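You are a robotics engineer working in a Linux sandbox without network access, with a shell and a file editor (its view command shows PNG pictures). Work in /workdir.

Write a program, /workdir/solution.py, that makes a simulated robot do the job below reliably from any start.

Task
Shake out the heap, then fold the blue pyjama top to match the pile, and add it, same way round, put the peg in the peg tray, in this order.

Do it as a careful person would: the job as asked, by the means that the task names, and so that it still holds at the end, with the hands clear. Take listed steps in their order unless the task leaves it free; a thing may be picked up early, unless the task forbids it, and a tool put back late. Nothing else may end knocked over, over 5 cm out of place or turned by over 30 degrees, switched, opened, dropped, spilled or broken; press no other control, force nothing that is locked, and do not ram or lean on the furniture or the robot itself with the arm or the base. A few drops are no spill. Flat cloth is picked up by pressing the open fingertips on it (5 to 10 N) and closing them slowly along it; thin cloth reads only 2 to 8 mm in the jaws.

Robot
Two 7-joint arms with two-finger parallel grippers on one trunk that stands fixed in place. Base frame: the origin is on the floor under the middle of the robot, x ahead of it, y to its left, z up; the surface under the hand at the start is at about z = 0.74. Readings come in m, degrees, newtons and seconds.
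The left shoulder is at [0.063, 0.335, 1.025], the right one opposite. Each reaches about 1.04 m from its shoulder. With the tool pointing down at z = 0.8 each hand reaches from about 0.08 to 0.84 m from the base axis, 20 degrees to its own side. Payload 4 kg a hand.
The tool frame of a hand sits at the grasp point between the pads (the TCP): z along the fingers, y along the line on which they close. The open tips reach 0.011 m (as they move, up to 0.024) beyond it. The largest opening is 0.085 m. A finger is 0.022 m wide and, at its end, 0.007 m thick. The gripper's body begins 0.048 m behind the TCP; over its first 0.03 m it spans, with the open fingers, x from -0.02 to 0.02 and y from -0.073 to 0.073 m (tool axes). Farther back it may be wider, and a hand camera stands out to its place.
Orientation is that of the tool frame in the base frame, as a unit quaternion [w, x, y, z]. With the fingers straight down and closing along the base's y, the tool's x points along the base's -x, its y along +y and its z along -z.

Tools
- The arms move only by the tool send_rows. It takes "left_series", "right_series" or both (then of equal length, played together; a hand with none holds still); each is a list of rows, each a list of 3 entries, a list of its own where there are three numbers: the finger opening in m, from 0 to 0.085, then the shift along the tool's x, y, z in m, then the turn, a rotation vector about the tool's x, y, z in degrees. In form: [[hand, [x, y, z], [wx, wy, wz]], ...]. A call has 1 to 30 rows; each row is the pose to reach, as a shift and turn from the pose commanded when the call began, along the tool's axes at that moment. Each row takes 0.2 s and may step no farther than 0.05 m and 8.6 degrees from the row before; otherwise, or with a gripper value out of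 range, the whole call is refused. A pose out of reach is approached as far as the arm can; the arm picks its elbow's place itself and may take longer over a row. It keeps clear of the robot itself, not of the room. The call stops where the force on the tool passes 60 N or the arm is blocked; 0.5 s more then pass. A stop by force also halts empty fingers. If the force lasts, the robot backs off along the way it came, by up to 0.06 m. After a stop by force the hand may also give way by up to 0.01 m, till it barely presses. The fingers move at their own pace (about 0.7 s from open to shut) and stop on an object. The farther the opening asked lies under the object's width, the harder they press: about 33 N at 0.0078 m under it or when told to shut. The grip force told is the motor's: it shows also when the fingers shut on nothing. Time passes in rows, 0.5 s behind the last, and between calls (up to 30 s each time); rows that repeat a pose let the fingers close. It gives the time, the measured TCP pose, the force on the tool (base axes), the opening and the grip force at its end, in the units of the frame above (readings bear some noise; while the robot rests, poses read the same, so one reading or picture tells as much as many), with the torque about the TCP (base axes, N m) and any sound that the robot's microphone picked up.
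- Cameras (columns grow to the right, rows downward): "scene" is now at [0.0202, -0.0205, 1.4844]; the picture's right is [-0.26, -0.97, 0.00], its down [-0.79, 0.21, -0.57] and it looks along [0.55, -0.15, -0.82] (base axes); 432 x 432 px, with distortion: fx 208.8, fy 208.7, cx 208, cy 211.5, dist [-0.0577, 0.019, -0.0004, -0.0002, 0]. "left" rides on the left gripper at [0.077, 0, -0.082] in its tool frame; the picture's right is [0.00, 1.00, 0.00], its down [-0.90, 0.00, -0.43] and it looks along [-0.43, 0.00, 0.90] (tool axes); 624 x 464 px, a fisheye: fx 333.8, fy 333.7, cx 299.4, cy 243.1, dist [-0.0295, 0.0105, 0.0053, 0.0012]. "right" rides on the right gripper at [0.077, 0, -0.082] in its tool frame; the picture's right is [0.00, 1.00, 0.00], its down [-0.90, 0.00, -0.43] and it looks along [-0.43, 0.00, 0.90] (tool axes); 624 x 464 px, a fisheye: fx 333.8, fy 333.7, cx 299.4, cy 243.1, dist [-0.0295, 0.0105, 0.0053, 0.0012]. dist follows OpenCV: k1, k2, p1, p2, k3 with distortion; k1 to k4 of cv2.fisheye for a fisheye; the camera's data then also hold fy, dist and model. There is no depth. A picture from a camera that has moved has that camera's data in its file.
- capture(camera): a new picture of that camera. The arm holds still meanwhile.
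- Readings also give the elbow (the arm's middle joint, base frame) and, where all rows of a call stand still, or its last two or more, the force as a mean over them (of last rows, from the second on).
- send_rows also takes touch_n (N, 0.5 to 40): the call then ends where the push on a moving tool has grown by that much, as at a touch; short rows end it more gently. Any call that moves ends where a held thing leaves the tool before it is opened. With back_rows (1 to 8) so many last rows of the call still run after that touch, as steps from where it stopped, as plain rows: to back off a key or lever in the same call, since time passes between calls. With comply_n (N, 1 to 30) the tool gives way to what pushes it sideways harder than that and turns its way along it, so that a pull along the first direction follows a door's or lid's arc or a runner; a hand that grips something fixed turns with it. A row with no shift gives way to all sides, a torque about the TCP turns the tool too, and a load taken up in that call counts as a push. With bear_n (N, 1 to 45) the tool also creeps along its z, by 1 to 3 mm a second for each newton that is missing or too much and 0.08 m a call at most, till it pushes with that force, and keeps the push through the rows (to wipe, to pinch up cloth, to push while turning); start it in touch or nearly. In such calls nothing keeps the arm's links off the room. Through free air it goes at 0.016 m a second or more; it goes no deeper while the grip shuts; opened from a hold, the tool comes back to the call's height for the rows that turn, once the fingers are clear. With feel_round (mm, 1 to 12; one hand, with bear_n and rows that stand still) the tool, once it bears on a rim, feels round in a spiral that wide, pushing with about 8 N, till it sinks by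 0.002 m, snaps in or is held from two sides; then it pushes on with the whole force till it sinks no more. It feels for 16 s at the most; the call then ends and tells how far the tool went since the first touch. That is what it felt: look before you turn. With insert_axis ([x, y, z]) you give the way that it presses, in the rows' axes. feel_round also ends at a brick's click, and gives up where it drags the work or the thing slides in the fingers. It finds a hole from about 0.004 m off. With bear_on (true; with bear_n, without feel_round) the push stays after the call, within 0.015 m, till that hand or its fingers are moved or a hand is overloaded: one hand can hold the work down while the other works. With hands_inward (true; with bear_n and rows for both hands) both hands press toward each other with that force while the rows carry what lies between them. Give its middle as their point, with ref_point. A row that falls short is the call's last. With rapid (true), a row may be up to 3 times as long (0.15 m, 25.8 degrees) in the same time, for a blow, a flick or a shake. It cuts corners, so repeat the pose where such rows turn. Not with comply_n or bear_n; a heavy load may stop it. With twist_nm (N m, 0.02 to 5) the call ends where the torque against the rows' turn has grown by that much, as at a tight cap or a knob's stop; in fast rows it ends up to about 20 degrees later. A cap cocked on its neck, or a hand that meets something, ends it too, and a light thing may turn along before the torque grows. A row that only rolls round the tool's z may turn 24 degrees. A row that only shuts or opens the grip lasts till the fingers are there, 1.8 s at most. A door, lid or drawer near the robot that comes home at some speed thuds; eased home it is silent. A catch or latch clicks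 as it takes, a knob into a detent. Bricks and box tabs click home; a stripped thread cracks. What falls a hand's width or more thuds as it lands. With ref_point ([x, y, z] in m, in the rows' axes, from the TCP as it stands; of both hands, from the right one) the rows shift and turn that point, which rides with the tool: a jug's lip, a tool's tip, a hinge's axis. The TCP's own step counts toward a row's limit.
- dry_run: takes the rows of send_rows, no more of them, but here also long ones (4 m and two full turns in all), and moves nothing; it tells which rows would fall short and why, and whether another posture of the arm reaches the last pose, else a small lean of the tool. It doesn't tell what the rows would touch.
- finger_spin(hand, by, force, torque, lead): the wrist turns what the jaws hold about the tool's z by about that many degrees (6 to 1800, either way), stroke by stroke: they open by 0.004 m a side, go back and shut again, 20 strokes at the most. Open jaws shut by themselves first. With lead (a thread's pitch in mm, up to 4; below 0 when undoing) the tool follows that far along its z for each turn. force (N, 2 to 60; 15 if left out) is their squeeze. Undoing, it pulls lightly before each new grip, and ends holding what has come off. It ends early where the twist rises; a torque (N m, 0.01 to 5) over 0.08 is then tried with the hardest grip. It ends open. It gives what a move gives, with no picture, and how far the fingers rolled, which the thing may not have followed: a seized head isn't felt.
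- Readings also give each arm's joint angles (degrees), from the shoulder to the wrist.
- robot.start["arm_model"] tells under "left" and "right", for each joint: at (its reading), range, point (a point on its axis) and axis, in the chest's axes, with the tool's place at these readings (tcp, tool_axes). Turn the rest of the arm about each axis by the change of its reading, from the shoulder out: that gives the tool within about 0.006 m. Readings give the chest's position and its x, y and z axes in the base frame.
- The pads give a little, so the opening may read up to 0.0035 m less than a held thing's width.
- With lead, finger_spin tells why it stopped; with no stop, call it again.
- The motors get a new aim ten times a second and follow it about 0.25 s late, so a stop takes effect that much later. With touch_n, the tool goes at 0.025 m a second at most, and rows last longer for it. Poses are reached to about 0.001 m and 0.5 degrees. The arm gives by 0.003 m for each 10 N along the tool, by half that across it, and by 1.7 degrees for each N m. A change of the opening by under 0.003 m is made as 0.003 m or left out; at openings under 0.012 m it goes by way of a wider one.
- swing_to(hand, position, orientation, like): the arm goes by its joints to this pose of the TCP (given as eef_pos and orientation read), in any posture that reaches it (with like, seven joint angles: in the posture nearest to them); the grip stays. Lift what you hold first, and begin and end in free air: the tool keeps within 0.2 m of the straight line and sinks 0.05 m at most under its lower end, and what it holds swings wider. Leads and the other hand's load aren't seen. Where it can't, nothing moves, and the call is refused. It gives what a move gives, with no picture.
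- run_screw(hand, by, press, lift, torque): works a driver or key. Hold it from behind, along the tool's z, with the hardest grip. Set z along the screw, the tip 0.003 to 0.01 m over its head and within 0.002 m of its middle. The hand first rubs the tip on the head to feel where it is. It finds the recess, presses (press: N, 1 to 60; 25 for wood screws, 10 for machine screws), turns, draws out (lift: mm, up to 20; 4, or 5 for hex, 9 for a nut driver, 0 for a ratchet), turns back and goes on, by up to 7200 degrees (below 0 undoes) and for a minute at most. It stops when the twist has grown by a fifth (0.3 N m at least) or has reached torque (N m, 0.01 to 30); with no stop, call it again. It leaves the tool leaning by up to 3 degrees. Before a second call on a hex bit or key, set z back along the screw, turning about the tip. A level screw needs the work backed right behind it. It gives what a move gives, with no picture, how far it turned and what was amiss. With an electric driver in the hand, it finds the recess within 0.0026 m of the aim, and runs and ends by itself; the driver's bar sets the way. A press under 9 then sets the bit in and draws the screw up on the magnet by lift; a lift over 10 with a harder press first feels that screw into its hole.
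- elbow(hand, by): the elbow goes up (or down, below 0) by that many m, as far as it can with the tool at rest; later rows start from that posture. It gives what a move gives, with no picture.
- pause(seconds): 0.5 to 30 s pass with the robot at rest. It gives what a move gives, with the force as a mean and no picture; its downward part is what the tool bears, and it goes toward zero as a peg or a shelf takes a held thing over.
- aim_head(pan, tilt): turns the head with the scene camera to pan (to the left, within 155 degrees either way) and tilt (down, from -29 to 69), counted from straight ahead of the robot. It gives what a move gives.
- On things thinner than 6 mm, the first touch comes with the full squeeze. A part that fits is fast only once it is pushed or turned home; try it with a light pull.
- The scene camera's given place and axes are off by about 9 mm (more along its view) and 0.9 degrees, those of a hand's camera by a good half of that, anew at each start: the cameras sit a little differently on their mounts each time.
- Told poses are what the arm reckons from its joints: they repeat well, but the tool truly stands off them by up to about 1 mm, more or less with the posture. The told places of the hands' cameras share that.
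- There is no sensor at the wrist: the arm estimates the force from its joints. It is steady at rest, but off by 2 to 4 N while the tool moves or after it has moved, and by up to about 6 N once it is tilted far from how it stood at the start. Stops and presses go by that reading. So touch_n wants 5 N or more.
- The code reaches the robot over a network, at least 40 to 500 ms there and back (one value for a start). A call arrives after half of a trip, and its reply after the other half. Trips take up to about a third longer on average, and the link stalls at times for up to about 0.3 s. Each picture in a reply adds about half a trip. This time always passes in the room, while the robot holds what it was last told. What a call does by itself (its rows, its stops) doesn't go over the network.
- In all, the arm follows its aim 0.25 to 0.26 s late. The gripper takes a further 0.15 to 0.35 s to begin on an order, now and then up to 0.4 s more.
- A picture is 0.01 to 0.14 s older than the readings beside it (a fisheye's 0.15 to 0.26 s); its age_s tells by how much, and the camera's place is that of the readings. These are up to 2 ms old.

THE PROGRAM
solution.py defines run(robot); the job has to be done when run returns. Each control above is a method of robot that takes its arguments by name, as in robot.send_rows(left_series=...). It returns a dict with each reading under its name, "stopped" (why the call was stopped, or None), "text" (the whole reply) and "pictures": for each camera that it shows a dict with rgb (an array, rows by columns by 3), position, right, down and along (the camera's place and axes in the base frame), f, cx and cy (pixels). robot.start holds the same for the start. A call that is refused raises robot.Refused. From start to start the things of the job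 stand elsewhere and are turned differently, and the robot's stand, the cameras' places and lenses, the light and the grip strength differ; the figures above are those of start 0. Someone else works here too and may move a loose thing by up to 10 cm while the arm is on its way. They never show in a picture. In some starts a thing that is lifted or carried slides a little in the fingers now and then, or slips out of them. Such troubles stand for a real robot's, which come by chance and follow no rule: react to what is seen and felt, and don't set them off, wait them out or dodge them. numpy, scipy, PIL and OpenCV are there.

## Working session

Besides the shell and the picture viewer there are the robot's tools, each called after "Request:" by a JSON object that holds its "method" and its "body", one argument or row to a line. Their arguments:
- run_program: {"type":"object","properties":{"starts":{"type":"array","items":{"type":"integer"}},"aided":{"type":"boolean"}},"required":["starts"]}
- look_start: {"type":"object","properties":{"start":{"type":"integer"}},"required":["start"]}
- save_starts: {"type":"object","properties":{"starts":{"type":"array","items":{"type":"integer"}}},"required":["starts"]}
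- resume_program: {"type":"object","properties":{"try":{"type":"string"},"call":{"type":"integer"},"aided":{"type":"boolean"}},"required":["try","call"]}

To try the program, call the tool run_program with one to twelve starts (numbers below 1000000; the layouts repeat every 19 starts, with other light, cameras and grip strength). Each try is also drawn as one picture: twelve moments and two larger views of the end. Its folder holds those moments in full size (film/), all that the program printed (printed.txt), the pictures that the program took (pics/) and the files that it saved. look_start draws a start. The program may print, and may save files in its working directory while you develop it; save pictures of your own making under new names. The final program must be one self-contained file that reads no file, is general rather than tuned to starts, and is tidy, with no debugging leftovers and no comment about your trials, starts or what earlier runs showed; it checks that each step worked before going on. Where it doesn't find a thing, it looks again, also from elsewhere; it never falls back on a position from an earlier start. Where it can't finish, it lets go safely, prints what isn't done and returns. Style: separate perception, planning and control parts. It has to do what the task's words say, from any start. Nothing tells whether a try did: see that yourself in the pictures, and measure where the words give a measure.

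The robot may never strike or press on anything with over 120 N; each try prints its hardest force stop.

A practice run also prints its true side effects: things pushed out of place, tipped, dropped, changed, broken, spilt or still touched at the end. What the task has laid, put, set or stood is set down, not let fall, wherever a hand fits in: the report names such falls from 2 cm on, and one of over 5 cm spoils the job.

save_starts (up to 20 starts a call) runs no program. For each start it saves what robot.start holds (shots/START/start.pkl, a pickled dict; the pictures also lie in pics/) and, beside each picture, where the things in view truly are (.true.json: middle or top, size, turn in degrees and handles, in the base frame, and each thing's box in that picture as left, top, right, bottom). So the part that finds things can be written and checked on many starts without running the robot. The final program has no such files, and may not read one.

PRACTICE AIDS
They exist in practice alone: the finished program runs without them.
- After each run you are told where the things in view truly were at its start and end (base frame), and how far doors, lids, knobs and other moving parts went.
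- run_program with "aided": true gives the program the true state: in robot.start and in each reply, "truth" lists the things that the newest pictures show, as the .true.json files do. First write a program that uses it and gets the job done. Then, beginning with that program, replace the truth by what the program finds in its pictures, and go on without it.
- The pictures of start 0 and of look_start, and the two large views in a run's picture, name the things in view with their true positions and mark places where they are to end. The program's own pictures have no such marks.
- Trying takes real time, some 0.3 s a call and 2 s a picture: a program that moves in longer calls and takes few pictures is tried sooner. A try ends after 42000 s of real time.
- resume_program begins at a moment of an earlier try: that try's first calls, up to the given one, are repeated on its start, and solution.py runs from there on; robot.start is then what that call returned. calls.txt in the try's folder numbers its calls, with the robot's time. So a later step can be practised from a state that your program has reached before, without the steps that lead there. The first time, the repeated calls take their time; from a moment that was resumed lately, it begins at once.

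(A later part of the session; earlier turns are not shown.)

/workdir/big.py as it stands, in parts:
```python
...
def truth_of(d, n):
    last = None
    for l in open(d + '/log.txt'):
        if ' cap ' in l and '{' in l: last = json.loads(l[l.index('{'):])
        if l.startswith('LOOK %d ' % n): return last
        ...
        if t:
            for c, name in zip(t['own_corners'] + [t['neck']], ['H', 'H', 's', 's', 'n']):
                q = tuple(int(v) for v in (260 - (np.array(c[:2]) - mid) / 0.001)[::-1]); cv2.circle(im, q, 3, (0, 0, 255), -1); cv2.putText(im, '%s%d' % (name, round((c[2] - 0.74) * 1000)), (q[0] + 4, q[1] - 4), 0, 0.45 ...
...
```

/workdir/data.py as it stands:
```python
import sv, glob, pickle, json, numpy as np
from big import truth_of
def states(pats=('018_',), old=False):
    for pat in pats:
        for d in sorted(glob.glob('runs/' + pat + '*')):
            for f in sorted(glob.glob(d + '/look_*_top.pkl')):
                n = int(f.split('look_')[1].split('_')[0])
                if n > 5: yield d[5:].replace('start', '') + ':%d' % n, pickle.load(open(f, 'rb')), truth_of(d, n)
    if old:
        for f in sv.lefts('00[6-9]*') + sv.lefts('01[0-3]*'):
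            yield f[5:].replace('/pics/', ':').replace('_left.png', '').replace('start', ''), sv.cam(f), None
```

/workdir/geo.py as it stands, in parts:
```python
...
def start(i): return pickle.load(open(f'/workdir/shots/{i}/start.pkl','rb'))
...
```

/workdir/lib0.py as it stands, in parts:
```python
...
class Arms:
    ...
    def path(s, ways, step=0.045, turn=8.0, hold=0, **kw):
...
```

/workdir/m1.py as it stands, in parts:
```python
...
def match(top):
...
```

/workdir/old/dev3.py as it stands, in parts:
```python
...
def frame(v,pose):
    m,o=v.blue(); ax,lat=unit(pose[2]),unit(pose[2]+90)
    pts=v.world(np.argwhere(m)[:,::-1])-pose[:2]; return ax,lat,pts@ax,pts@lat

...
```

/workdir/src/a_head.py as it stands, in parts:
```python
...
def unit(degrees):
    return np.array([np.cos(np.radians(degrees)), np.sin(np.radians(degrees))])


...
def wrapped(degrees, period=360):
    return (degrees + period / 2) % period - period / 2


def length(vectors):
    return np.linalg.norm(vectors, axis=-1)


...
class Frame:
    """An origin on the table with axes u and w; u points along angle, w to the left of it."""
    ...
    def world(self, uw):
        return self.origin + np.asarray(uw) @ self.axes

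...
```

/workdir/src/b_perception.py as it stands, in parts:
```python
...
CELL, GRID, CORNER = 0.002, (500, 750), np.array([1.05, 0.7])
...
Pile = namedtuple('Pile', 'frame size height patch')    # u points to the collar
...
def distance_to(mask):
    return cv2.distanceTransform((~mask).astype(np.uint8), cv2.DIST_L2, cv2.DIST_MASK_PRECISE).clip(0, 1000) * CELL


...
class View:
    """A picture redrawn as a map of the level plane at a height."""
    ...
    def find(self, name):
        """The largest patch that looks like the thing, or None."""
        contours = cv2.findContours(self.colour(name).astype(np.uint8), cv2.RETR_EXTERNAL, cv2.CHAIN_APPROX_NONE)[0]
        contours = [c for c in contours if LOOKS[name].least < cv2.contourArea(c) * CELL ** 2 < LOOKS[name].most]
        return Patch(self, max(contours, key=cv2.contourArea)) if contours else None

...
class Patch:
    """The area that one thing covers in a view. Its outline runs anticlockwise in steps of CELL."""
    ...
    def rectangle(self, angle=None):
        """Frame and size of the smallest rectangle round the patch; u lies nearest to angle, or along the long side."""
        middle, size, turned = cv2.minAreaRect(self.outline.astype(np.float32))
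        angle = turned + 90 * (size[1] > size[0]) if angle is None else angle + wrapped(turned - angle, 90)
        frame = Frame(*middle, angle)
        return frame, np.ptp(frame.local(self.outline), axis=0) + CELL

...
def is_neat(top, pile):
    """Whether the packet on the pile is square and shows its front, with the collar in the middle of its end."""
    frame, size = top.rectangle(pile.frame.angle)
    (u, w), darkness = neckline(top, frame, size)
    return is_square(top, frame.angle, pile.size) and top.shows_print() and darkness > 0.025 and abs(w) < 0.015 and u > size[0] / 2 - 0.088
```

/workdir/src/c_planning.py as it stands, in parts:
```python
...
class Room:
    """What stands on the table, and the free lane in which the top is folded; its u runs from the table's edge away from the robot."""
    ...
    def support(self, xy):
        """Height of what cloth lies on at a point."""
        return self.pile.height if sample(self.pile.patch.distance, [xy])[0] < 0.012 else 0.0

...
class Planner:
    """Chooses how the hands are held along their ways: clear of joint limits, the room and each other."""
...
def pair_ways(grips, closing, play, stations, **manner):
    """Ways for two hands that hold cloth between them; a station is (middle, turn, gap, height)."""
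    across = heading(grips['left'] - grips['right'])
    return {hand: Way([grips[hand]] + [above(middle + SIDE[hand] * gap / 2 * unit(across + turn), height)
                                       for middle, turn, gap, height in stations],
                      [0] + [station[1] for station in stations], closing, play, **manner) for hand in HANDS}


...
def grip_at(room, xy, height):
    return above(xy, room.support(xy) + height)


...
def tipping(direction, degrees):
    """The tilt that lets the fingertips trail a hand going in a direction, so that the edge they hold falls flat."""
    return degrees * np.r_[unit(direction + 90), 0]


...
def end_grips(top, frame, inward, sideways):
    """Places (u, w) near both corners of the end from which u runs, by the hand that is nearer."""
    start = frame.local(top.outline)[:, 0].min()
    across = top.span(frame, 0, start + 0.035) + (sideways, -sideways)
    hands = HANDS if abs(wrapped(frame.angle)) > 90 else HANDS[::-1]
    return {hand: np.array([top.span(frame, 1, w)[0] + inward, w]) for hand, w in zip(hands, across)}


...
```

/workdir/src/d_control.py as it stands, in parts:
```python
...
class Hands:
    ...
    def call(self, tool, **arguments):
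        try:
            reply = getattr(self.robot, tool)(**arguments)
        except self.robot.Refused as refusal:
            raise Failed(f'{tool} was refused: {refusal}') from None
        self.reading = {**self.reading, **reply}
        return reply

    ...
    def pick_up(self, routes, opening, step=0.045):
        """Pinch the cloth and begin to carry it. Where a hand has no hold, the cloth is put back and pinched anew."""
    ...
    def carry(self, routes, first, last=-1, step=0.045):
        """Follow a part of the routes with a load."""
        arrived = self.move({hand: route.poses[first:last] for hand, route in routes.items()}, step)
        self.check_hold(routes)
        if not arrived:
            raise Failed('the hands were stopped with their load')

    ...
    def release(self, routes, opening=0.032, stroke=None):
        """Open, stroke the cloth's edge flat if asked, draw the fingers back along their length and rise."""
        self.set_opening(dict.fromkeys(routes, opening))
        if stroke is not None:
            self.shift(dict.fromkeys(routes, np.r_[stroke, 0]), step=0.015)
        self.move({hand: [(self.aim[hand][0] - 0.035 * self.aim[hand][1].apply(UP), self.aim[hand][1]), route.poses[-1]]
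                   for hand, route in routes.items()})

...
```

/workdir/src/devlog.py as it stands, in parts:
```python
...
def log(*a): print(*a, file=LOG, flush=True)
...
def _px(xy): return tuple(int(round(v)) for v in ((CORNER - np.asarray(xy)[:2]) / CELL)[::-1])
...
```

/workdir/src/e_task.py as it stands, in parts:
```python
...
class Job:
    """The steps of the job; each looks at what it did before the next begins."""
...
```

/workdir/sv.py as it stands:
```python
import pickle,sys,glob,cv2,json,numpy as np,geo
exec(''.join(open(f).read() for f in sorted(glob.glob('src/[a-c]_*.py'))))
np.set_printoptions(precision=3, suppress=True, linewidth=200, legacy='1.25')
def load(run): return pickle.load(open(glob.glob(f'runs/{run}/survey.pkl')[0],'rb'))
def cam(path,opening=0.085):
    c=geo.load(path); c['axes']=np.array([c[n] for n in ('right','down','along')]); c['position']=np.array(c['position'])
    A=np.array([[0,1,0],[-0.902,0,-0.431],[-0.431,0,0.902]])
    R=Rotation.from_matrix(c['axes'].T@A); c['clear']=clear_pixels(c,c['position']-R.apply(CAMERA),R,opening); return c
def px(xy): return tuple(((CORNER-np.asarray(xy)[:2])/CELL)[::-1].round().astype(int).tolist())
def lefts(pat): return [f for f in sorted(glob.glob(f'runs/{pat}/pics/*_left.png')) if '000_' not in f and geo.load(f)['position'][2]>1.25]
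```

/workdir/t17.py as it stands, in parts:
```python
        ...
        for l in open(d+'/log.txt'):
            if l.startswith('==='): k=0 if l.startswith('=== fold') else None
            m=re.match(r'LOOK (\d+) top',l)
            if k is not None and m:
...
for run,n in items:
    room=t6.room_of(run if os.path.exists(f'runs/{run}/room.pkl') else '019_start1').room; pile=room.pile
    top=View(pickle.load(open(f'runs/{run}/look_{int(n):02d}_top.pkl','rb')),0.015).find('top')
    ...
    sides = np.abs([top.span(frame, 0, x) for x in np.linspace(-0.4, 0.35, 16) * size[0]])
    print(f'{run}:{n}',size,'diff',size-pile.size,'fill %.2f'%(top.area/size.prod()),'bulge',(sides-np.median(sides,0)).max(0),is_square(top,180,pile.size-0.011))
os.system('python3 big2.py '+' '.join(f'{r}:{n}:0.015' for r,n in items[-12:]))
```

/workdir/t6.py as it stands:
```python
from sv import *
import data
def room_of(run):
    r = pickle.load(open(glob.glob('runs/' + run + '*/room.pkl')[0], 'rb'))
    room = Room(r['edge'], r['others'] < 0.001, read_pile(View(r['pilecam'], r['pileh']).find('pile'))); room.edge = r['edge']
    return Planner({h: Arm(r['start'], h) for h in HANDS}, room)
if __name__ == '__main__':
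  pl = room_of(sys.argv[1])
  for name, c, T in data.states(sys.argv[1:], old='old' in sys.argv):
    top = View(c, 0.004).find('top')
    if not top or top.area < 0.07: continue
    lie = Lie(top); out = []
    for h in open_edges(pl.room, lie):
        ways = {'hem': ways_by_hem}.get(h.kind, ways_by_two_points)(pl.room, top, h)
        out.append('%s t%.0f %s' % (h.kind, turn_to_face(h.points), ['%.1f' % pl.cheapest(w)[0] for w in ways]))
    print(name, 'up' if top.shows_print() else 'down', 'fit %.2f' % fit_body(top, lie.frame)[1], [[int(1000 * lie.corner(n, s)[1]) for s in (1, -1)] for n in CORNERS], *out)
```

```bash
cd /workdir && cat > t18.py <<'E'
"""hem corners through the fold: strip, packet on table, packet on pile"""
from sv import *
import t6,re,os
from big import truth_of
for a in sys.argv[1:]:
  for d in sorted(glob.glob('runs/'+a+'*')):
    seqs=[];cur=None;last=None
    for l in open(d+'/log.txt'):
        m=re.match(r'LOOK (\d+) top',l)
        if l.startswith('=== fold'): cur=[last]; seqs.append(cur)
        elif l.startswith('===') and 'add_to' not in l: cur=None
        if m:
            last=int(m.group(1))
            if cur is not None: cur.append(last)
    for s in seqs:
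        if len(s)<5: continue
        T=[truth_of(d,n) for n in s[:5]]
        if not all(T): continue
        C=[np.array(t['own_corners'])[:,:2] for t in T]
        ax=(C[0][0]-C[0][1]); ax/=length(ax)
        run=os.path.basename(d)
        pile=t6.room_of(run if os.path.exists(f'runs/{run}/room.pkl') else '019_start1').room.pile
        ax2=pile.frame.axes[1]*np.sign(pile.frame.axes[1]@ax)
        t3=View(pickle.load(open(f'{d}/look_{s[3]:02d}_top.pkl','rb')),0.015).find('top')
        t4=View(pickle.load(open(f'{d}/look_{s[4]:02d}_top.pkl','rb')),pile.height+0.008).find('top')
        fr,size=t4.rectangle(pile.frame.angle)
        print(run,s[3],'hemgap strip %4d table %4d pile %4d'%tuple(1000*x for x in ((C[2][0]-C[2][1])@ax,(C[3][0]-C[3][1])@ax,(C[4][0]-C[4][1])@ax2)),
          '| cuffs %4d %4d %4d'%tuple(1000*x for x in ((C[2][3]-C[2][2])@ax,(C[3][3]-C[3][2])@ax,(C[4][3]-C[4][2])@ax2)),
          t3.rectangle(180)[1],size,'fill %.2f'%(t4.area/size.prod()),is_neat(t4,pile),'top_z',[t['top_z'] for t in T[2:]])
E
python3 t18.py 017 018 019 025 027 028
```

```text
019_start1 14 hemgap strip  123 table  128 pile  132 | cuffs  126  131  125 [0.227 0.187] [0.22  0.198] fill 0.90 True top_z [0.774, 0.786, 0.836]
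025_start24 17 hemgap strip   46 table   75 pile  132 | cuffs -129 -128 -123 [0.222 0.188] [0.232 0.204] fill 0.85 False top_z [0.774, 0.778, 0.826]
025_start30 16 hemgap strip  118 table  120 pile  165 | cuffs   94   91   86 [0.216 0.18 ] [0.231 0.223] fill 0.81 False top_z [0.786, 0.809, 0.832]
025_start34 14 hemgap strip  127 table  118 pile  131 | cuffs   98   97  102 [0.217 0.195] [0.23 0.19] fill 0.91 True top_z [0.775, 0.782, 0.827]
025_start42 16 hemgap strip   83 table   89 pile  191 | cuffs  -57  -56  -62 [0.225 0.19 ] [0.226 0.233] fill 0.85 False top_z [0.773, 0.78, 0.82]
027_start38 13 hemgap strip   47 table   57 pile   83 | cuffs   71   70   62 [0.214 0.183] [0.222 0.19 ] fill 0.90 True top_z [0.787, 0.784, 0.833]
027_start41 12 hemgap strip    1 table   19 pile   69 | cuffs  -54  -54  -39 [0.217 0.176] [0.23  0.187] fill 0.89 True top_z [0.792, 0.794, 0.83]
027_start44 20 hemgap strip   45 table   13 pile  121 | cuffs  -52  -55  -23 [0.219 0.191] [0.234 0.22 ] fill 0.88 False top_z [0.778, 0.789, 0.827]
027_start44 33 hemgap strip   42 table   36 pile   89 | cuffs   39   42   42 [0.222 0.188] [0.221 0.197] fill 0.89 True top_z [0.786, 0.787, 0.83]
027_start45 13 hemgap strip   33 table   15 pile   99 | cuffs  -30  -33  -35 [0.206 0.194] [0.236 0.204] fill 0.89 True top_z [0.787, 0.795, 0.826]
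027_start46 12 hemgap strip   32 table   31 pile   59 | cuffs  113   98   97 [0.214 0.187] [0.23  0.202] fill 0.89 True top_z [0.789, 0.781, 0.83]
027_start48 13 hemgap strip   44 table   35 pile   89 | cuffs   22   18   26 [0.214 0.179] [0.227 0.204] fill 0.85 False top_z [0.793, 0.787, 0.831]
027_start50 13 hemgap strip   24 table    9 pile   51 | cuffs  -43  -48  -35 [0.212 0.191] [0.233 0.208] fill 0.87 True top_z [0.787, 0.783, 0.826]
027_start51 14 hemgap strip   54 table   57 pile   74 | cuffs   36   39   47 [0.211 0.164] [0.22  0.175] fill 0.90 True top_z [0.788, 0.788, 0.834]
028_start52 12 hemgap strip   55 table   49 pile   99 | cuffs   73   74   91 [0.214 0.167] [0.231 0.182] fill 0.88 True top_z [0.787, 0.794, 0.829]
028_start54 11 hemgap strip   19 table   54 pile  112 | cuffs   35   38   72 [0.224 0.173] [0.245 0.207] fill 0.82 False top_z [0.787, 0.799, 0.828]
028_start54 22 hemgap strip   35 table   50 pile  100 | cuffs   57   60   80 [0.217 0.163] [0.234 0.184] fill 0.89 True top_z [0.784, 0.788, 0.826]
028_start55 12 hemgap strip   26 table   19 pile   86 | cuffs  -51  -53  -59 [0.219 0.176] [0.238 0.192] fill 0.89 True top_z [0.799, 0.795, 0.826]
028_start56 14 hemgap strip   31 table   49 pile  132 | cuffs   20   15   11 [0.224 0.186] [0.231 0.229] fill 0.82 False top_z [0.782, 0.799, 0.83]
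028_start56 30 hemgap strip   33 table   42 pile   95 | cuffs   47   44   60 [0.214 0.169] [0.226 0.185] fill 0.91 True top_z [0.78, 0.789, 0.831]
028_start58 11 hemgap strip   34 table   24 pile   76 | cuffs   36   40   43 [0.215 0.173] [0.234 0.187] fill 0.91 True top_z [0.788, 0.784, 0.831]
028_start59 13 hemgap strip   20 table   54 pile  154 | cuffs  -12  -19  -20 [0.223 0.187] [0.227 0.212] fill 0.85 True top_z [0.785, 0.787, 0.832]
028_start61 11 hemgap strip   31 table   28 pile   89 | cuffs  -29  -34  -40 [0.216 0.175] [0.247 0.196] fill 0.88 True top_z [0.8, 0.789, 0.829]
028_start62 12 hemgap strip   23 table   16 pile   80 | cuffs  -76  -75  -72 [0.214 0.166] [0.231 0.18 ] fill 0.91 True top_z [0.778, 0.78, 0.828]
028_start63 11 hemgap strip   28 table   41 pile   91 | cuffs   80   80  100 [0.215 0.174] [0.234 0.199] fill 0.86 False top_z [0.78, 0.783, 0.829]
028_start66 12 hemgap strip   15 table   15 pile   21 | cuffs  108  111  111 [0.218 0.161] [0.247 0.158] fill 0.85 False top_z [0.78, 0.785, 0.845]
028_start66 21 hemgap strip   40 table   40 pile   64 | cuffs   86   86   92 [0.214 0.169] [0.237 0.169] fill 0.84 False top_z [0.787, 0.787, 0.843]
028_start68 15 hemgap strip   41 table   29 pile   51 | cuffs   97  101   96 [0.217 0.165] [0.227 0.171] fill 0.88 True top_z [0.783, 0.782, 0.838]
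028_start69 13 hemgap strip   55 table   77 pile  143 | cuffs   59   57   49 [0.221 0.179] [0.242 0.198] fill 0.86 False top_z [0.783, 0.789, 0.829]
028_start69 22 hemgap strip   35 table   35 pile  107 | cuffs  -23  -29  -28 [0.212 0.18 ] [0.225 0.212] fill 0.84 False top_z [0.79, 0.8, 0.833]
```

```bash
cd /workdir && cat mkexp.py src/exp3.py build.sh ed.py src/devtail.py; ls runs/026_start1 runs/026_start1/film; sed -n '/=== fold/,/=== add_to/p' runs/028_start63/log.txt | cut -c1-200 | grep -v swing_to
```

```text
"""mkexp.py RUN -> src/exproom.py : lets a resumed run skip the survey"""
import sys, pickle, glob, numpy as np, sv, base64, zlib
r = pickle.load(open(glob.glob('runs/' + sys.argv[1] + '*/room.pkl')[0], 'rb'))
blob = dict(mount={h: v.tolist() for h, v in r['mount'].items()}, edge=float(r['edge']), lane=float(r['lane']), hem_x=float(r['hem_x']), pileh=float(r['pileh']), start=r['start'], others=np.argwhere(r['others'] == 0).astype(np.int16).tolist())
pile = sv.read_pile(sv.View(r['pilecam'], r['pileh']).find('pile'))
blob['pile'] = (pile.frame.origin.tolist(), float(pile.frame.angle), pile.size.tolist(), float(pile.height), pile.patch.outline.round(4).tolist())
open('src/exproom.py', 'w').write('''
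import base64, zlib, types
BLOB = pickle.loads(zlib.decompress(base64.b64decode(%r)))
def resumed(robot):
    robot.start.update(BLOB['start'])
    job = Job(robot); job.hands.mount_error = {h: np.array(v) for h, v in BLOB['mount'].items()}
    room = job.room = Room.__new__(Room); room.edge, room.lane, room.hem_x = BLOB['edge'], BLOB['lane'], BLOB['hem_x']
    m = np.zeros(GRID, bool); m[tuple(np.array(BLOB['others']).T)] = True; room.others = distance_to(m)
    o, a, size, h, line = BLOB['pile']
    view = types.SimpleNamespace(seen=np.ones(GRID, bool), height=BLOB['pileh'])
    room.pile = Pile(Frame(*o, a), np.array(size), h, Patch(view, np.array([_px(p) for p in line], np.int32)[:, None]))
    job.planner = Planner(job.hands.arms, room)
    return job
''' % base64.b64encode(zlib.compress(pickle.dumps(blob))).decode())

def run(robot):
    job = resumed(robot)
    top = job.look(); body = fit_body(top, Lie(top).frame)[0]
    packet = job.fold(top, body)
    with suppress(Failed): job.add_to_pile(*packet)
    job.let_go()
    job.spread_out(['tip', 'hem'])
#!/bin/bash
# build.sh [final | dev [runfile]]
cd /workdir
if [ "$1" = final ]; then cat src/[a-f]_*.py > solution.py
else cat src/[a-f]_*.py src/devlog.py $2 src/devtail.py > solution.py; fi
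python3 -m py_compile solution.py && wc -l solution.py
def sub(f, a, b):
    s = open(f).read(); assert s.count(a) == 1, (f, a[:50], s.count(a)); open(f, 'w').write(s.replace(a, b))
def between(f, a, z, b):
    s = open(f).read(); i = s.index(a); j = s.index(z, i); open(f, 'w').write(s[:i] + b + s[j:])
A, B, C, D, E, V = ['src/' + n + '.py' for n in ('a_head', 'b_perception', 'c_planning', 'd_control', 'e_task', 'devlog')]

_run = run
def run(robot):
    try: _run(robot)
    except BaseException as e: log(traceback.format_exc()); print('CRASH', repr(e)[:200])
runs/026_start1:
calls.txt
film
film.png
log.txt
look_01_top.jpg
look_01_top.pkl
look_02_top.jpg
look_02_top.pkl
look_03_top.jpg
look_03_top.pkl
look_04_top.jpg
look_04_top.pkl
look_05_top.jpg
look_05_top.pkl
look_06_top.jpg
look_06_top.pkl
look_07_top.jpg
look_07_top.pkl
look_08_top.jpg
look_08_top.pkl
look_09_top.jpg
look_09_top.pkl
look_10_top.jpg
look_10_top.pkl
look_11_top.jpg
look_11_top.pkl
look_12_top.jpg
look_12_top.pkl
look_13_top.jpg
look_13_top.pkl
look_14_top.jpg
look_14_top.pkl
look_15_top.jpg
look_15_top.pkl
look_16_top.jpg
look_16_top.pkl
look_17_top.jpg
look_17_top.pkl
look_18_top.jpg
look_18_top.pkl
look_19_top.jpg
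look_19_top.pkl
pics
printed.txt
solution.py

runs/026_start1/film:
00_344s.png
01_387s.png
02_463s.png
03_533s.png
04_615s.png
05_693s.png
06_818s.png
07_907s.png
08_1012s.png
09_1124s.png
10_1319s.png
11_1396s.png
=== fold (after call 88, t=333)
   plan ['left', 'right'] cost 0.15
   plan ['left', 'right'] cost 0.06
   route left [[0.366, -0.097, 0.744], [0.369, -0.075, 0.792], [0.376, -0.024, 0.815], [0.384, 0.028, 0.804], [0.387, 0.049, 0.768]] tilts [0, 0, 10, 21, 32, 42, 42]
   route right [[0.687, -0.115, 0.744], [0.689, -0.099, 0.782], [0.695, -0.059, 0.8], [0.7, -0.019, 0.793], [0.703, -0.003, 0.766]] tilts [5, 0, 10, 19, 29, 37, 39]
#89 rows1 3s t=338.3 | L p[0.527,0.148,1.23] f[0.8,0.3,-0.6] w0.0285 q[8,12,-15,64,0,82,71] | R p[0.436,-0.46,1.146] f[0.3,-2.2,0.2] w0.0285 q[-42,9,-14,81,-12,87,120]
#92 rows6 6s t=356.4 | L p[0.366,-0.095,0.768] f[-1.4,1.4,0.3] w0.0285 q[54,48,0,89,0,43,-46] | R p[0.686,-0.114,0.767] f[0.5,0.5,2.7] w0.0285 q[11,66,-21,51,20,66,-37]
#93 rows6 bear_n 113s t=364.1 | L p[0.366,-0.096,0.766] f[-0.3,0.6,7.0] w0.0035 q[55,48,0,90,0,42,-46] | R p[0.688,-0.114,0.767] f[0.4,1.8,7.0] w0.0066 q[12,66,-21,51,20,66,-37]
#94 rows3 33s t=366.1 | L p[0.369,-0.069,0.814] f[0.2,-1.1,0.0] w0.0031 q[42,39,-8,100,-5,35,-36] | R p[0.686,-0.096,0.803] f[0.9,-1.2,-0.5] w0.0020 q[19,61,-15,54,25,65,-46]
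#95 rows7 40s t=369.2 | L p[0.388,0.067,0.785] f[0.0,0.7,-0.5] w0.0031 q[-24,59,-48,122,-14,12,15] | R p[0.692,0.006,0.782] f[0.5,-0.7,0.8] w0.0020 q[45,69,5,50,37,62,-83]
#96 rows1 27s t=371.5 | L p[0.388,0.067,0.785] f[0.4,1.0,-0.6] w0.0222 q[-24,59,-48,122,-14,12,15] | R p[0.692,0.007,0.784] f[0.5,-1.1,0.5] w0.0218 q[45,69,5,49,37,63,-83]
#97 rows1 22s t=373.4 | L p[0.39,0.079,0.785] f[-1.0,1.9,-1.1] w0.0222 q[-26,59,-48,122,-13,13,16] | R p[0.694,0.019,0.784] f[0.0,-0.8,0.1] w0.0218 q[45,70,4,46,37,65,-82]
#98 rows5 16s t=376.0 | L p[0.388,0.066,0.955] f[-1.4,3.5,-2.1] w0.0222 q[-32,34,-59,116,-21,37,5] | R p[0.688,0.006,0.955] f[0.1,-2.2,2.2] w0.0218 q[45,53,4,53,38,68,-80]
#101 rows1 1s t=394.0 | L p[0.527,0.148,1.23] f[1.0,-1.0,-0.9] w0.0850 q[7,12,-16,64,0,82,70] | R p[0.436,-0.46,1.146] f[0.5,0.6,-0.2] w0.0218 q[-43,9,-16,81,-12,87,119]
#102 cap left {"top_z": 0.773, "own_corners": [[0.763, 0.151, 0.742], [0.733, -0.003, 0.748], [0.401, 0.02, 0.756], [0.464, 0.221, 0.741]], "lies_open": 0.7, "neck": [0.323, 0.085, 0.742]}
LOOK 9 top mid [0.535 0.087] area 0.1047 whole True rect [0.44  0.293] 170.3 print False
   fit [0.738 0.008] 170.4 fit 1.00
   plan ['left', 'right'] cost 1.41
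   plan ['left', 'right'] cost 1.01
   route left [[0.442, 0.248, 0.744], [0.438, 0.222, 0.8], [0.427, 0.16, 0.827], [0.417, 0.098, 0.812], [0.412, 0.073, 0.768]] tilts [0, 0, 10, 21, 32, 43, 43]
   route right [[0.735, 0.16, 0.748], [0.732, 0.142, 0.787], [0.725, 0.1, 0.805], [0.718, 0.057, 0.793], [0.715, 0.04, 0.764]] tilts [35, 23, 29, 30, 32, 43, 43]
#103 rows1 2s t=397.3 | L p[0.527,0.148,1.23] f[0.9,-0.9,-0.8] w0.0277 q[7,12,-16,64,0,82,70] | R p[0.436,-0.46,1.146] f[0.5,0.6,-0.1] w0.0281 q[-43,9,-16,81,-12,87,119]
#106 rows6 9s t=412.6 | L p[0.442,0.248,0.768] f[-0.9,-0.8,3.6] w0.0277 q[11,37,-1,117,1,26,-3] | R p[0.726,0.156,0.77] f[-1.4,-1.7,-1.5] w0.0281 q[40,73,5,33,4,50,-21]
#107 rows6 bear_n 50s t=416.3 | L p[0.443,0.248,0.768] f[-0.7,-1.5,7.6] w0.0023 q[11,37,-1,117,1,26,-3] | R p[0.733,0.158,0.768] f[-2.2,-2.6,6.8] w0.0023 q[40,75,5,30,4,52,-21]
#108 rows3 22s t=417.9 | L p[0.437,0.218,0.823] f[0.3,-0.3,0.6] w0.0023 q[32,32,11,113,7,38,-19] | R p[0.727,0.134,0.803] f[-1.8,-0.8,0.4] w0.0020 q[28,65,-10,50,-3,38,-6]
#109 rows8 36s t=420.6 | L p[0.409,0.057,0.784] f[1.5,-1.8,2.1] w0.0020 q[67,60,18,79,15,74,-51] | R p[0.712,0.023,0.782] f[-1.1,-2.2,-2.5] w0.0020 q[0,70,-33,60,-15,39,23]
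#110 rows1 22s t=422.4 | L p[0.409,0.057,0.784] f[1.5,-1.9,2.3] w0.0218 q[67,60,18,79,15,74,-51] | R p[0.712,0.023,0.782] f[-1.1,-2.0,-2.3] w0.0218 q[0,70,-33,60,-15,39,23]
#111 rows1 13s t=423.4 | L p[0.407,0.045,0.784] f[3.1,-0.1,1.9] w0.0218 q[67,61,18,76,15,76,-52] | R p[0.71,0.012,0.782] f[0.0,-0.9,-2.3] w0.0218 q[-2,70,-34,62,-15,39,24]
#112 rows5 16s t=425.4 | L p[0.41,0.057,0.955] f[2.3,-1.4,2.8] w0.0218 q[67,45,19,74,18,92,-44] | R p[0.713,0.024,0.951] f[-0.9,-2.3,-1.3] w0.0218 q[1,57,-31,54,-15,54,12]
#115 rows1 1s t=440.4 | L p[0.526,0.148,1.23] f[1.9,-1.1,-1.4] w0.0850 q[9,11,-13,65,-1,82,71] | R p[0.436,-0.46,1.146] f[-0.4,-0.2,0.2] w0.0218 q[-46,9,-19,80,-11,87,119]
#116 cap left {"top_z": 0.78, "own_corners": [[0.743, 0.034, 0.755], [0.739, 0.006, 0.747], [0.403, 0.016, 0.753], [0.434, 0.092, 0.759]], "lies_open": 0.48, "neck": [0.329, 0.088, 0.742]}
LOOK 10 top mid [0.533 0.049] area 0.0706 whole True rect [0.44  0.173] 170.9 print False
   plan ['left', 'right'] cost 0.90
   route left [[0.735, 0.077, 0.751], [0.683, 0.085, 0.858], [0.558, 0.104, 0.906], [0.433, 0.123, 0.87], [0.381, 0.131, 0.773]] tilts [28, 24, 24, 26, 30, 18, 31]
   route right [[0.719, -0.035, 0.749], [0.667, -0.027, 0.857], [0.542, -0.008, 0.904], [0.416, 0.011, 0.868], [0.364, 0.019, 0.772]] tilts [18, 11, 13, 17, 22, 27, 27]
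#117 rows1 1s t=443.0 | L p[0.526,0.148,1.23] f[1.9,-1.1,-1.4] w0.0335 q[9,11,-13,65,-1,82,71] | R p[0.436,-0.46,1.146] f[-0.3,-0.3,0.2] w0.0339 q[-46,9,-19,80,-11,87,119]
#120 rows6 5s t=458.8 | L p[0.736,0.087,0.773] f[0.8,0.3,-1.2] w0.0335 q[8,74,-5,32,-20,74,-86] | R p[0.718,-0.039,0.773] f[-1.0,-2.1,1.4] w0.0339 q[7,74,-46,40,36,68,48]
#121 rows6 bear_n 54s t=462.9 | L p[0.736,0.081,0.768] f[-3.8,2.4,7.2] w0.0035 q[9,74,-5,33,-20,73,-85] | R p[0.718,-0.037,0.769] f[-1.0,-1.0,6.8] w0.0031 q[7,74,-46,41,36,68,48]
#122 rows6 28s t=465.0 | L p[0.682,0.094,0.876] f[-1.7,-0.2,-2.6] w0.0035 q[7,52,-7,62,-21,61,-81] | R p[0.664,-0.031,0.878] f[0.6,-1.6,-1.3] w0.0031 q[5,57,-45,61,36,62,38]
#123 rows14 57s t=469.0 | L p[0.38,0.139,0.795] f[0.4,-0.4,0.7] w0.0035 q[4,32,-19,132,-41,9,-57] | R p[0.354,0.018,0.79] f[-0.4,-0.8,2.2] w0.0031 q[50,38,-16,126,97,29,-71]
#124 rows1 21s t=470.6 | L p[0.38,0.139,0.795] f[0.3,0.4,-0.4] w0.0222 q[4,32,-18,132,-41,9,-57] | R p[0.354,0.018,0.791] f[-0.7,-0.3,2.1] w0.0222 q[50,38,-16,126,97,29,-71]
#125 rows1 12s t=471.7 | L p[0.368,0.14,0.795] f[-0.2,0.8,-0.4] w0.0222 q[2,32,-21,134,-42,7,-56] | R p[0.342,0.02,0.792] f[-0.4,-0.1,0.9] w0.0222 q[52,37,-17,127,97,30,-72]
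#126 rows5 19s t=473.8 | L p[0.373,0.142,0.965] f[1.2,0.6,-0.6] w0.0222 q[-4,1,-17,133,-45,30,-53] | R p[0.352,0.016,0.964] f[-1.2,-0.4,-0.9] w0.0222 q[28,18,-43,114,50,44,-18]
#129 rows1 1s t=490.7 | L p[0.446,0.143,1.151] f[0.8,-1.1,-0.1] w0.0850 q[3,0,-21,92,-2,66,68] | R p[0.436,-0.46,1.146] f[-1.0,0.4,-0.8] w0.0222 q[-44,9,-16,80,-12,87,119]
#130 cap left {"top_z": 0.783, "own_corners": [[0.349, 0.111, 0.749], [0.34, 0.07, 0.754], [0.413, 0.012, 0.752], [0.444, 0.088, 0.756]], "lies_open": 0.25, "neck": [0.339, 0.085, 0.742]}
LOOK 11 top mid [0.439 0.065] area 0.0349 whole True rect [0.215 0.174] 171.3 print False
#133 rows1 1s t=499.1 | L p[0.437,0.46,1.146] f[0.2,-2.6,1.5] w0.0850 q[-43,9,-15,80,-12,87,119] | R p[0.485,-0.369,1.101] f[0.9,0.2,1.8] w0.0850 q[-36,4,-21,97,-16,64,113]
#134 cap right {"top_z": 0.783, "own_corners": [[0.349, 0.111, 0.749], [0.34, 0.07, 0.754], [0.413, 0.012, 0.752], [0.444, 0.088, 0.756]], "lies_open": 0.25, "neck": [0.339, 0.085, 0.742]}
LOOK 12 pile mid [ 0.45  -0.288] area 0.0383 whole True rect [0.224 0.186] 166.0 print 
=== add_to_pile (after call 134, t=499)
```

```bash
cd /workdir && sed -n '/=== add_to_pile/,/LOOK 14/p' runs/028_start66/log.txt | cut -c1-260 | head -16; grep -h "=== add_to_pile" runs/028_start{54,56,63,66,69}/log.txt; python3 big2.py 028_start66:9 028_start66:10 028_start66:11 028_start66:18 028_start66:19 028_start66:20 028_start54:8 028_start54:9 028_start54:10
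```

```text
=== add_to_pile (after call 152, t=530)
   plan ['left', 'right'] cost 1.33
   route left [[0.533, 0.131, 0.757], [0.483, 0.136, 0.862], [0.413, 0.143, 1.043], [0.497, -0.218, 1.044], [0.472, -0.214, 0.973], [0.383, -0.199, 0.906], [0.32, -0.188, 0.84], [0.29, -0.183, 0.809]] tilts [11, 11, 11, 11, 23, 15, 13, 19, 25, 25]
   route right [[0.524, 0.029, 0.757], [0.474, 0.034, 0.862], [0.405, 0.042, 1.043], [0.482, -0.319, 1.043], [0.456, -0.314, 0.972], [0.368, -0.299, 0.906], [0.305, -0.288, 0.841], [0.275, -0.283, 0.808]] tilts [12, 12, 12, 12, 11, 10, 13, 4, 10, 13]
#153 rows1 2s t=533.0 | L p[0.436,0.46,1.146] f[0.0,0.7,-0.9] w0.0406 q[-42,9,-14,81,-12,87,119] | R p[0.402,-0.327,1.101] f[0.2,-0.8,0.5] w0.0398 q[-27,-9,-11,108,-19,65,113]
#154 swing_to 7s t=543.2 | L p[0.536,0.134,0.951] f[0.4,1.5,0.6] w0.0406 q[14,35,-3,76,-10,73,-66] | R p[0.402,-0.327,1.1] f[-0.5,-0.8,0.3] w0.0398 q[-27,-9,-11,108,-19,65,113]
#155 swing_to 8s t=554.5 | L p[0.536,0.134,0.95] f[-0.3,0.8,0.4] w0.0406 q[14,35,-3,76,-10,73,-66] | R p[0.526,0.024,0.95] f[-0.1,-0.2,-0.3] w0.0398 q[30,40,-2,67,-11,72,-94]
#156 rows6 6s t=556.4 | L p[0.537,0.136,0.782] f[1.3,1.2,0.7] w0.0406 q[14,48,-3,87,-12,49,-62] | R p[0.526,0.025,0.782] f[-1.3,-0.9,0.3] w0.0398 q[30,52,-2,77,-13,50,-89]
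#157 rows6 bear_n 98s t=561.3 | L p[0.535,0.133,0.772] f[2.4,0.4,6.7] w0.0043 q[14,49,-3,88,-12,48,-62] | R p[0.525,0.028,0.772] f[-2.6,-0.2,7.3] w0.0074 q[30,53,-2,77,-13,49,-89]
#158 rows6 42s t=563.2 | L p[0.485,0.139,0.885] f[0.1,-2.7,-0.2] w0.0039 q[15,33,-2,94,-12,57,-64] | R p[0.475,0.031,0.884] f[1.0,2.4,-1.0] w0.0070 q[34,39,-1,82,-13,57,-94]
#159 rows23 97s t=568.5 | L p[0.495,-0.21,1.063] f[-0.4,-1.5,0.9] w0.0035 q[43,42,-6,47,-10,72,-93] | R p[0.483,-0.322,1.066] f[-0.6,2.8,-1.2] w0.0070 q[1,19,11,81,-14,86,-58]
#160 rows13 60s t=571.8 | L p[0.283,-0.177,0.831] f[1.5,-2.9,-0.1] w0.0035 q[90,38,21,106,13,18,-135] | R p[0.279,-0.282,0.832] f[2.6,2.4,0.1] w0.0070 q[17,20,7,135,-4,35,-74]
#161 rows1 24s t=573.3 | L p[0.283,-0.175,0.83] f[0.3,-0.1,0.2] w0.0316 q[90,38,22,106,13,18,-135] | R p[0.278,-0.282,0.832] f[0.3,-0.5,-1.4] w0.0320 q[18,20,7,135,-4,35,-75]
#162 rows1 12s t=574.1 | L p[0.269,-0.172,0.83] f[1.5,0.6,-0.8] w0.0316 q[93,38,23,107,13,18,-137] | R p[0.264,-0.279,0.832] f[0.7,-0.3,-0.8] w0.0324 q[19,18,7,137,-4,34,-76]
#163 rows5 15s t=576.6 | L p[0.282,-0.178,0.999] f[0.8,0.5,-0.1] w0.0316 q[89,23,19,94,12,45,-127] | R p[0.269,-0.283,1.001] f[0.6,1.7,-0.7] w0.0320 q[19,-21,5,133,2,55,-82]
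#164 swing_to 8s t=590.6 | L p[0.436,0.459,1.146] f[0.2,1.3,-0.8] w0.0316 q[-40,9,-12,81,-13,88,120] | R p[0.269,-0.283,1.001] f[0.4,1.1,-0.3] w0.0320 q[19,-21,5,133,2,55,-82]
=== add_to_pile (after call 136, t=497)
=== add_to_pile (after call 285, t=1090)
=== add_to_pile (after call 181, t=659)
=== add_to_pile (after call 425, t=1538)
=== add_to_pile (after call 134, t=499)
=== add_to_pile (after call 152, t=530)
=== add_to_pile (after call 269, t=994)
=== add_to_pile (after call 166, t=585)
=== add_to_pile (after call 288, t=1037)
```

View /workdir/view/a.png

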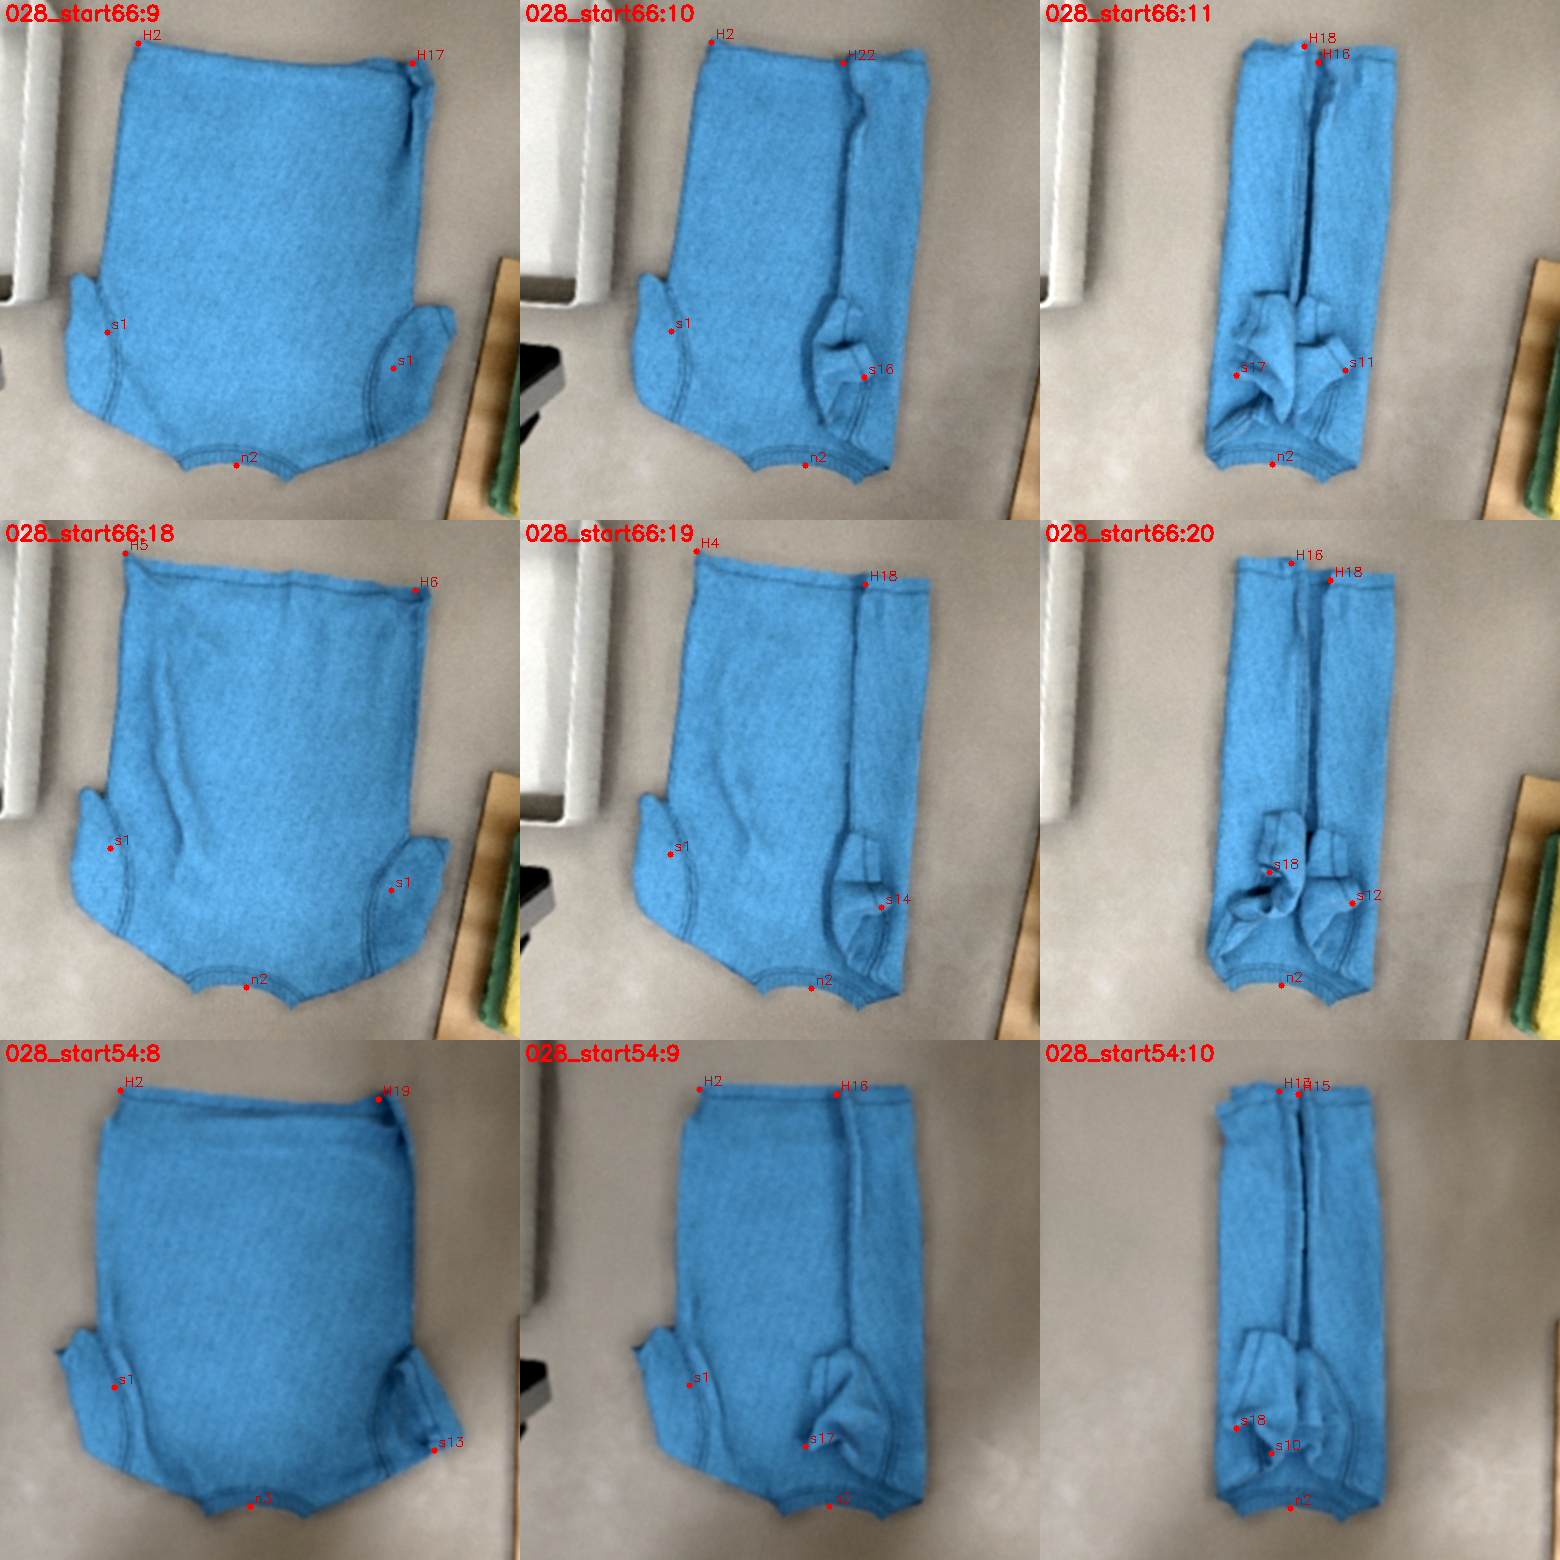

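```bash
cd /workdir && cat > mkexp.py <<'E'
"""mkexp.py RUN... -> src/exproom.py : lets a resumed run skip the survey (picks the room by the chest's place)"""
import sys, pickle, glob, numpy as np, sv, base64, zlib, t6
blobs = []
for run in sys.argv[1:]:
    r = pickle.load(open(glob.glob('runs/' + run + '*/room.pkl')[0], 'rb'))
    room = t6.room_of(run).room; pile = room.pile
    blobs.append(dict(mount={h: v.tolist() for h, v in r['mount'].items()}, lane=(*map(float, room.lane.origin), float(room.lane.angle)), depth=float(room.depth), pileh=float(r['pileh']), start=r['start'],
        others=np.argwhere(room.others == 0).astype(np.int16).tolist(),
        pile=(pile.frame.origin.tolist(), float(pile.frame.angle), pile.size.tolist(), float(pile.height), pile.patch.outline.round(4).tolist())))
open('src/exproom.py', 'w').write('''
import base64, zlib, types
BLOBS = pickle.loads(zlib.decompress(base64.b64decode(%r)))
def resumed(robot):
    BLOB = min(BLOBS, key=lambda b: sum(np.abs(np.subtract(b['start'][k], robot.start[k])).sum() for k in ('chest position', 'chest axes')))
    log('room', BLOBS.index(BLOB))
    robot.start.update(BLOB['start'])
    job = Job(robot); job.hands.mount_error = {h: np.array(v) for h, v in BLOB['mount'].items()}
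    room = job.room = Room.__new__(Room); room.lane, room.depth = Frame(*BLOB['lane']), BLOB['depth']
    m = np.zeros(GRID, bool); m[tuple(np.array(BLOB['others']).T)] = True; room.others = distance_to(m)
    o, a, size, h, line = BLOB['pile']
    view = types.SimpleNamespace(seen=np.ones(GRID, bool), height=BLOB['pileh'])
    room.pile = Pile(Frame(*o, a), np.array(size), h, Patch(view, np.array([_px(p) for p in line], np.int32)[:, None]))
    job.planner = Planner(job.hands.arms, room)
    return job
''' % base64.b64encode(zlib.compress(pickle.dumps(blobs))).decode())
E
python3 mkexp.py 028_start63
cat > src/exp4.py <<'E'

def ways_by_open_end(room, top, packet, size, aim):
    pile = room.pile
    back = Frame(*packet.origin, packet.angle + 180)
    grips = {hand: grip_at(room, back.world(grip), 0.012) for hand, grip in end_grips(top, back, 0.018, 0.022).items()}
    middle, gap = (grips['left'] + grips['right'])[:2] / 2, length(grips['left'] - grips['right'])
    turn, hang, ahead = wrapped(pile.frame.angle - packet.angle, 180), size[0] - 0.04, unit(back.angle)
    end = size[0] / 2 - 0.03
    stations = [(middle + 0.05 * ahead, 0, gap, room.support(middle) + 0.12), (middle + 0.12 * ahead, 0, gap, pile.height + hang + 0.05)]
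    stations += [(pile.frame.world(aim + (u, 0)), turn, gap, pile.height + height) for u, height in
                 ((-0.115, hang + 0.05), (-0.096, hang - 0.005), (-0.006, 0.7 * hang), (end - 0.025, 0.06), (end, 0.02))]
    return [pair_ways(grips, packet.angle, 30, stations, tilt=tipping(pile.frame.angle, 30))]

def run(robot):
    job = resumed(robot); hands = job.hands; pile = job.room.pile
    top = job.find('top', (0.44, 0.07), 0.5, 0.015)
    routes = job.planner.routes(ways_by_open_end(job.room, top, *top.rectangle(180), np.zeros(2)))
    hands.pick_up(routes, 0.046, step=0.025)
    for c in ('left', 'right', 'scene'): hands.call('capture', camera=c)
    hands.carry(routes, 3, 5, step=0.025)
    for c in ('left', 'right', 'scene'): hands.call('capture', camera=c)
    hands.carry(routes, 5, step=0.03)
    for c in ('left', 'right'): hands.call('capture', camera=c)
    hands.release(routes, stroke=0.015 * unit(pile.frame.angle))
    top = job.find('top', pile.frame.origin, 0.45, pile.height + 0.008)
E
./build.sh dev "src/exproom.py src/exp4.py"
```

```text
1386 solution.py
```

Request:
{"method": "resume_program", "body": {
  "try": "028_start63",
  "call": 130,
  "aided": true
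}}

```text
start 63: the program ran to its end; ended at 580 s after 27 calls; force stops 0; side effects: none; picture: runs/029_start63/film.png
truly, at the start (base frame, m): blue pyjama top middle [0.503, 0.019, 0.772], its own corners (two of the hem, then the upper outer ends) [[0.424, 0.014, 0.741], [0.496, 0.023, 0.741], [0.552, -0.079, 0.741], [0.448, 0.096, 0.741]], the middle of its top edge [0.587, -0.004, 0.745], 20% lying open; peg middle [0.35, -0.56, 0.748], turned 142.0 degrees; peg tray top [0.572, -0.573, 0.744], turned -97.0 degrees; folded yellow pyjama top middle [0.455, -0.291, 0.779], turned -104.0 degrees; folded green pyjama top middle [0.453, -0.288, 0.758], turned -107.0 degrees; linen board middle [0.453, -0.287, 0.744], turned -105.0 degrees; peg tray middle [0.572, -0.573, 0.755], turned -97.0 degrees
truly, at the end (base frame, m): blue pyjama top middle [0.408, -0.201, 0.787], its own corners (two of the hem, then the upper outer ends) [[0.55, -0.265, 0.815], [0.54, -0.32, 0.804], [0.404, -0.168, 0.775], [0.329, -0.125, 0.748]], the middle of its top edge [0.367, -0.09, 0.754], 32% lying open; peg middle [0.35, -0.56, 0.748], turned 142.0 degrees; peg tray top [0.572, -0.573, 0.744], turned -97.0 degrees; folded yellow pyjama top middle [0.455, -0.291, 0.779], turned -104.0 degrees; folded green pyjama top middle [0.453, -0.288, 0.758], turned -107.0 degrees; linen board middle [0.453, -0.287, 0.744], turned -105.0 degrees
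```

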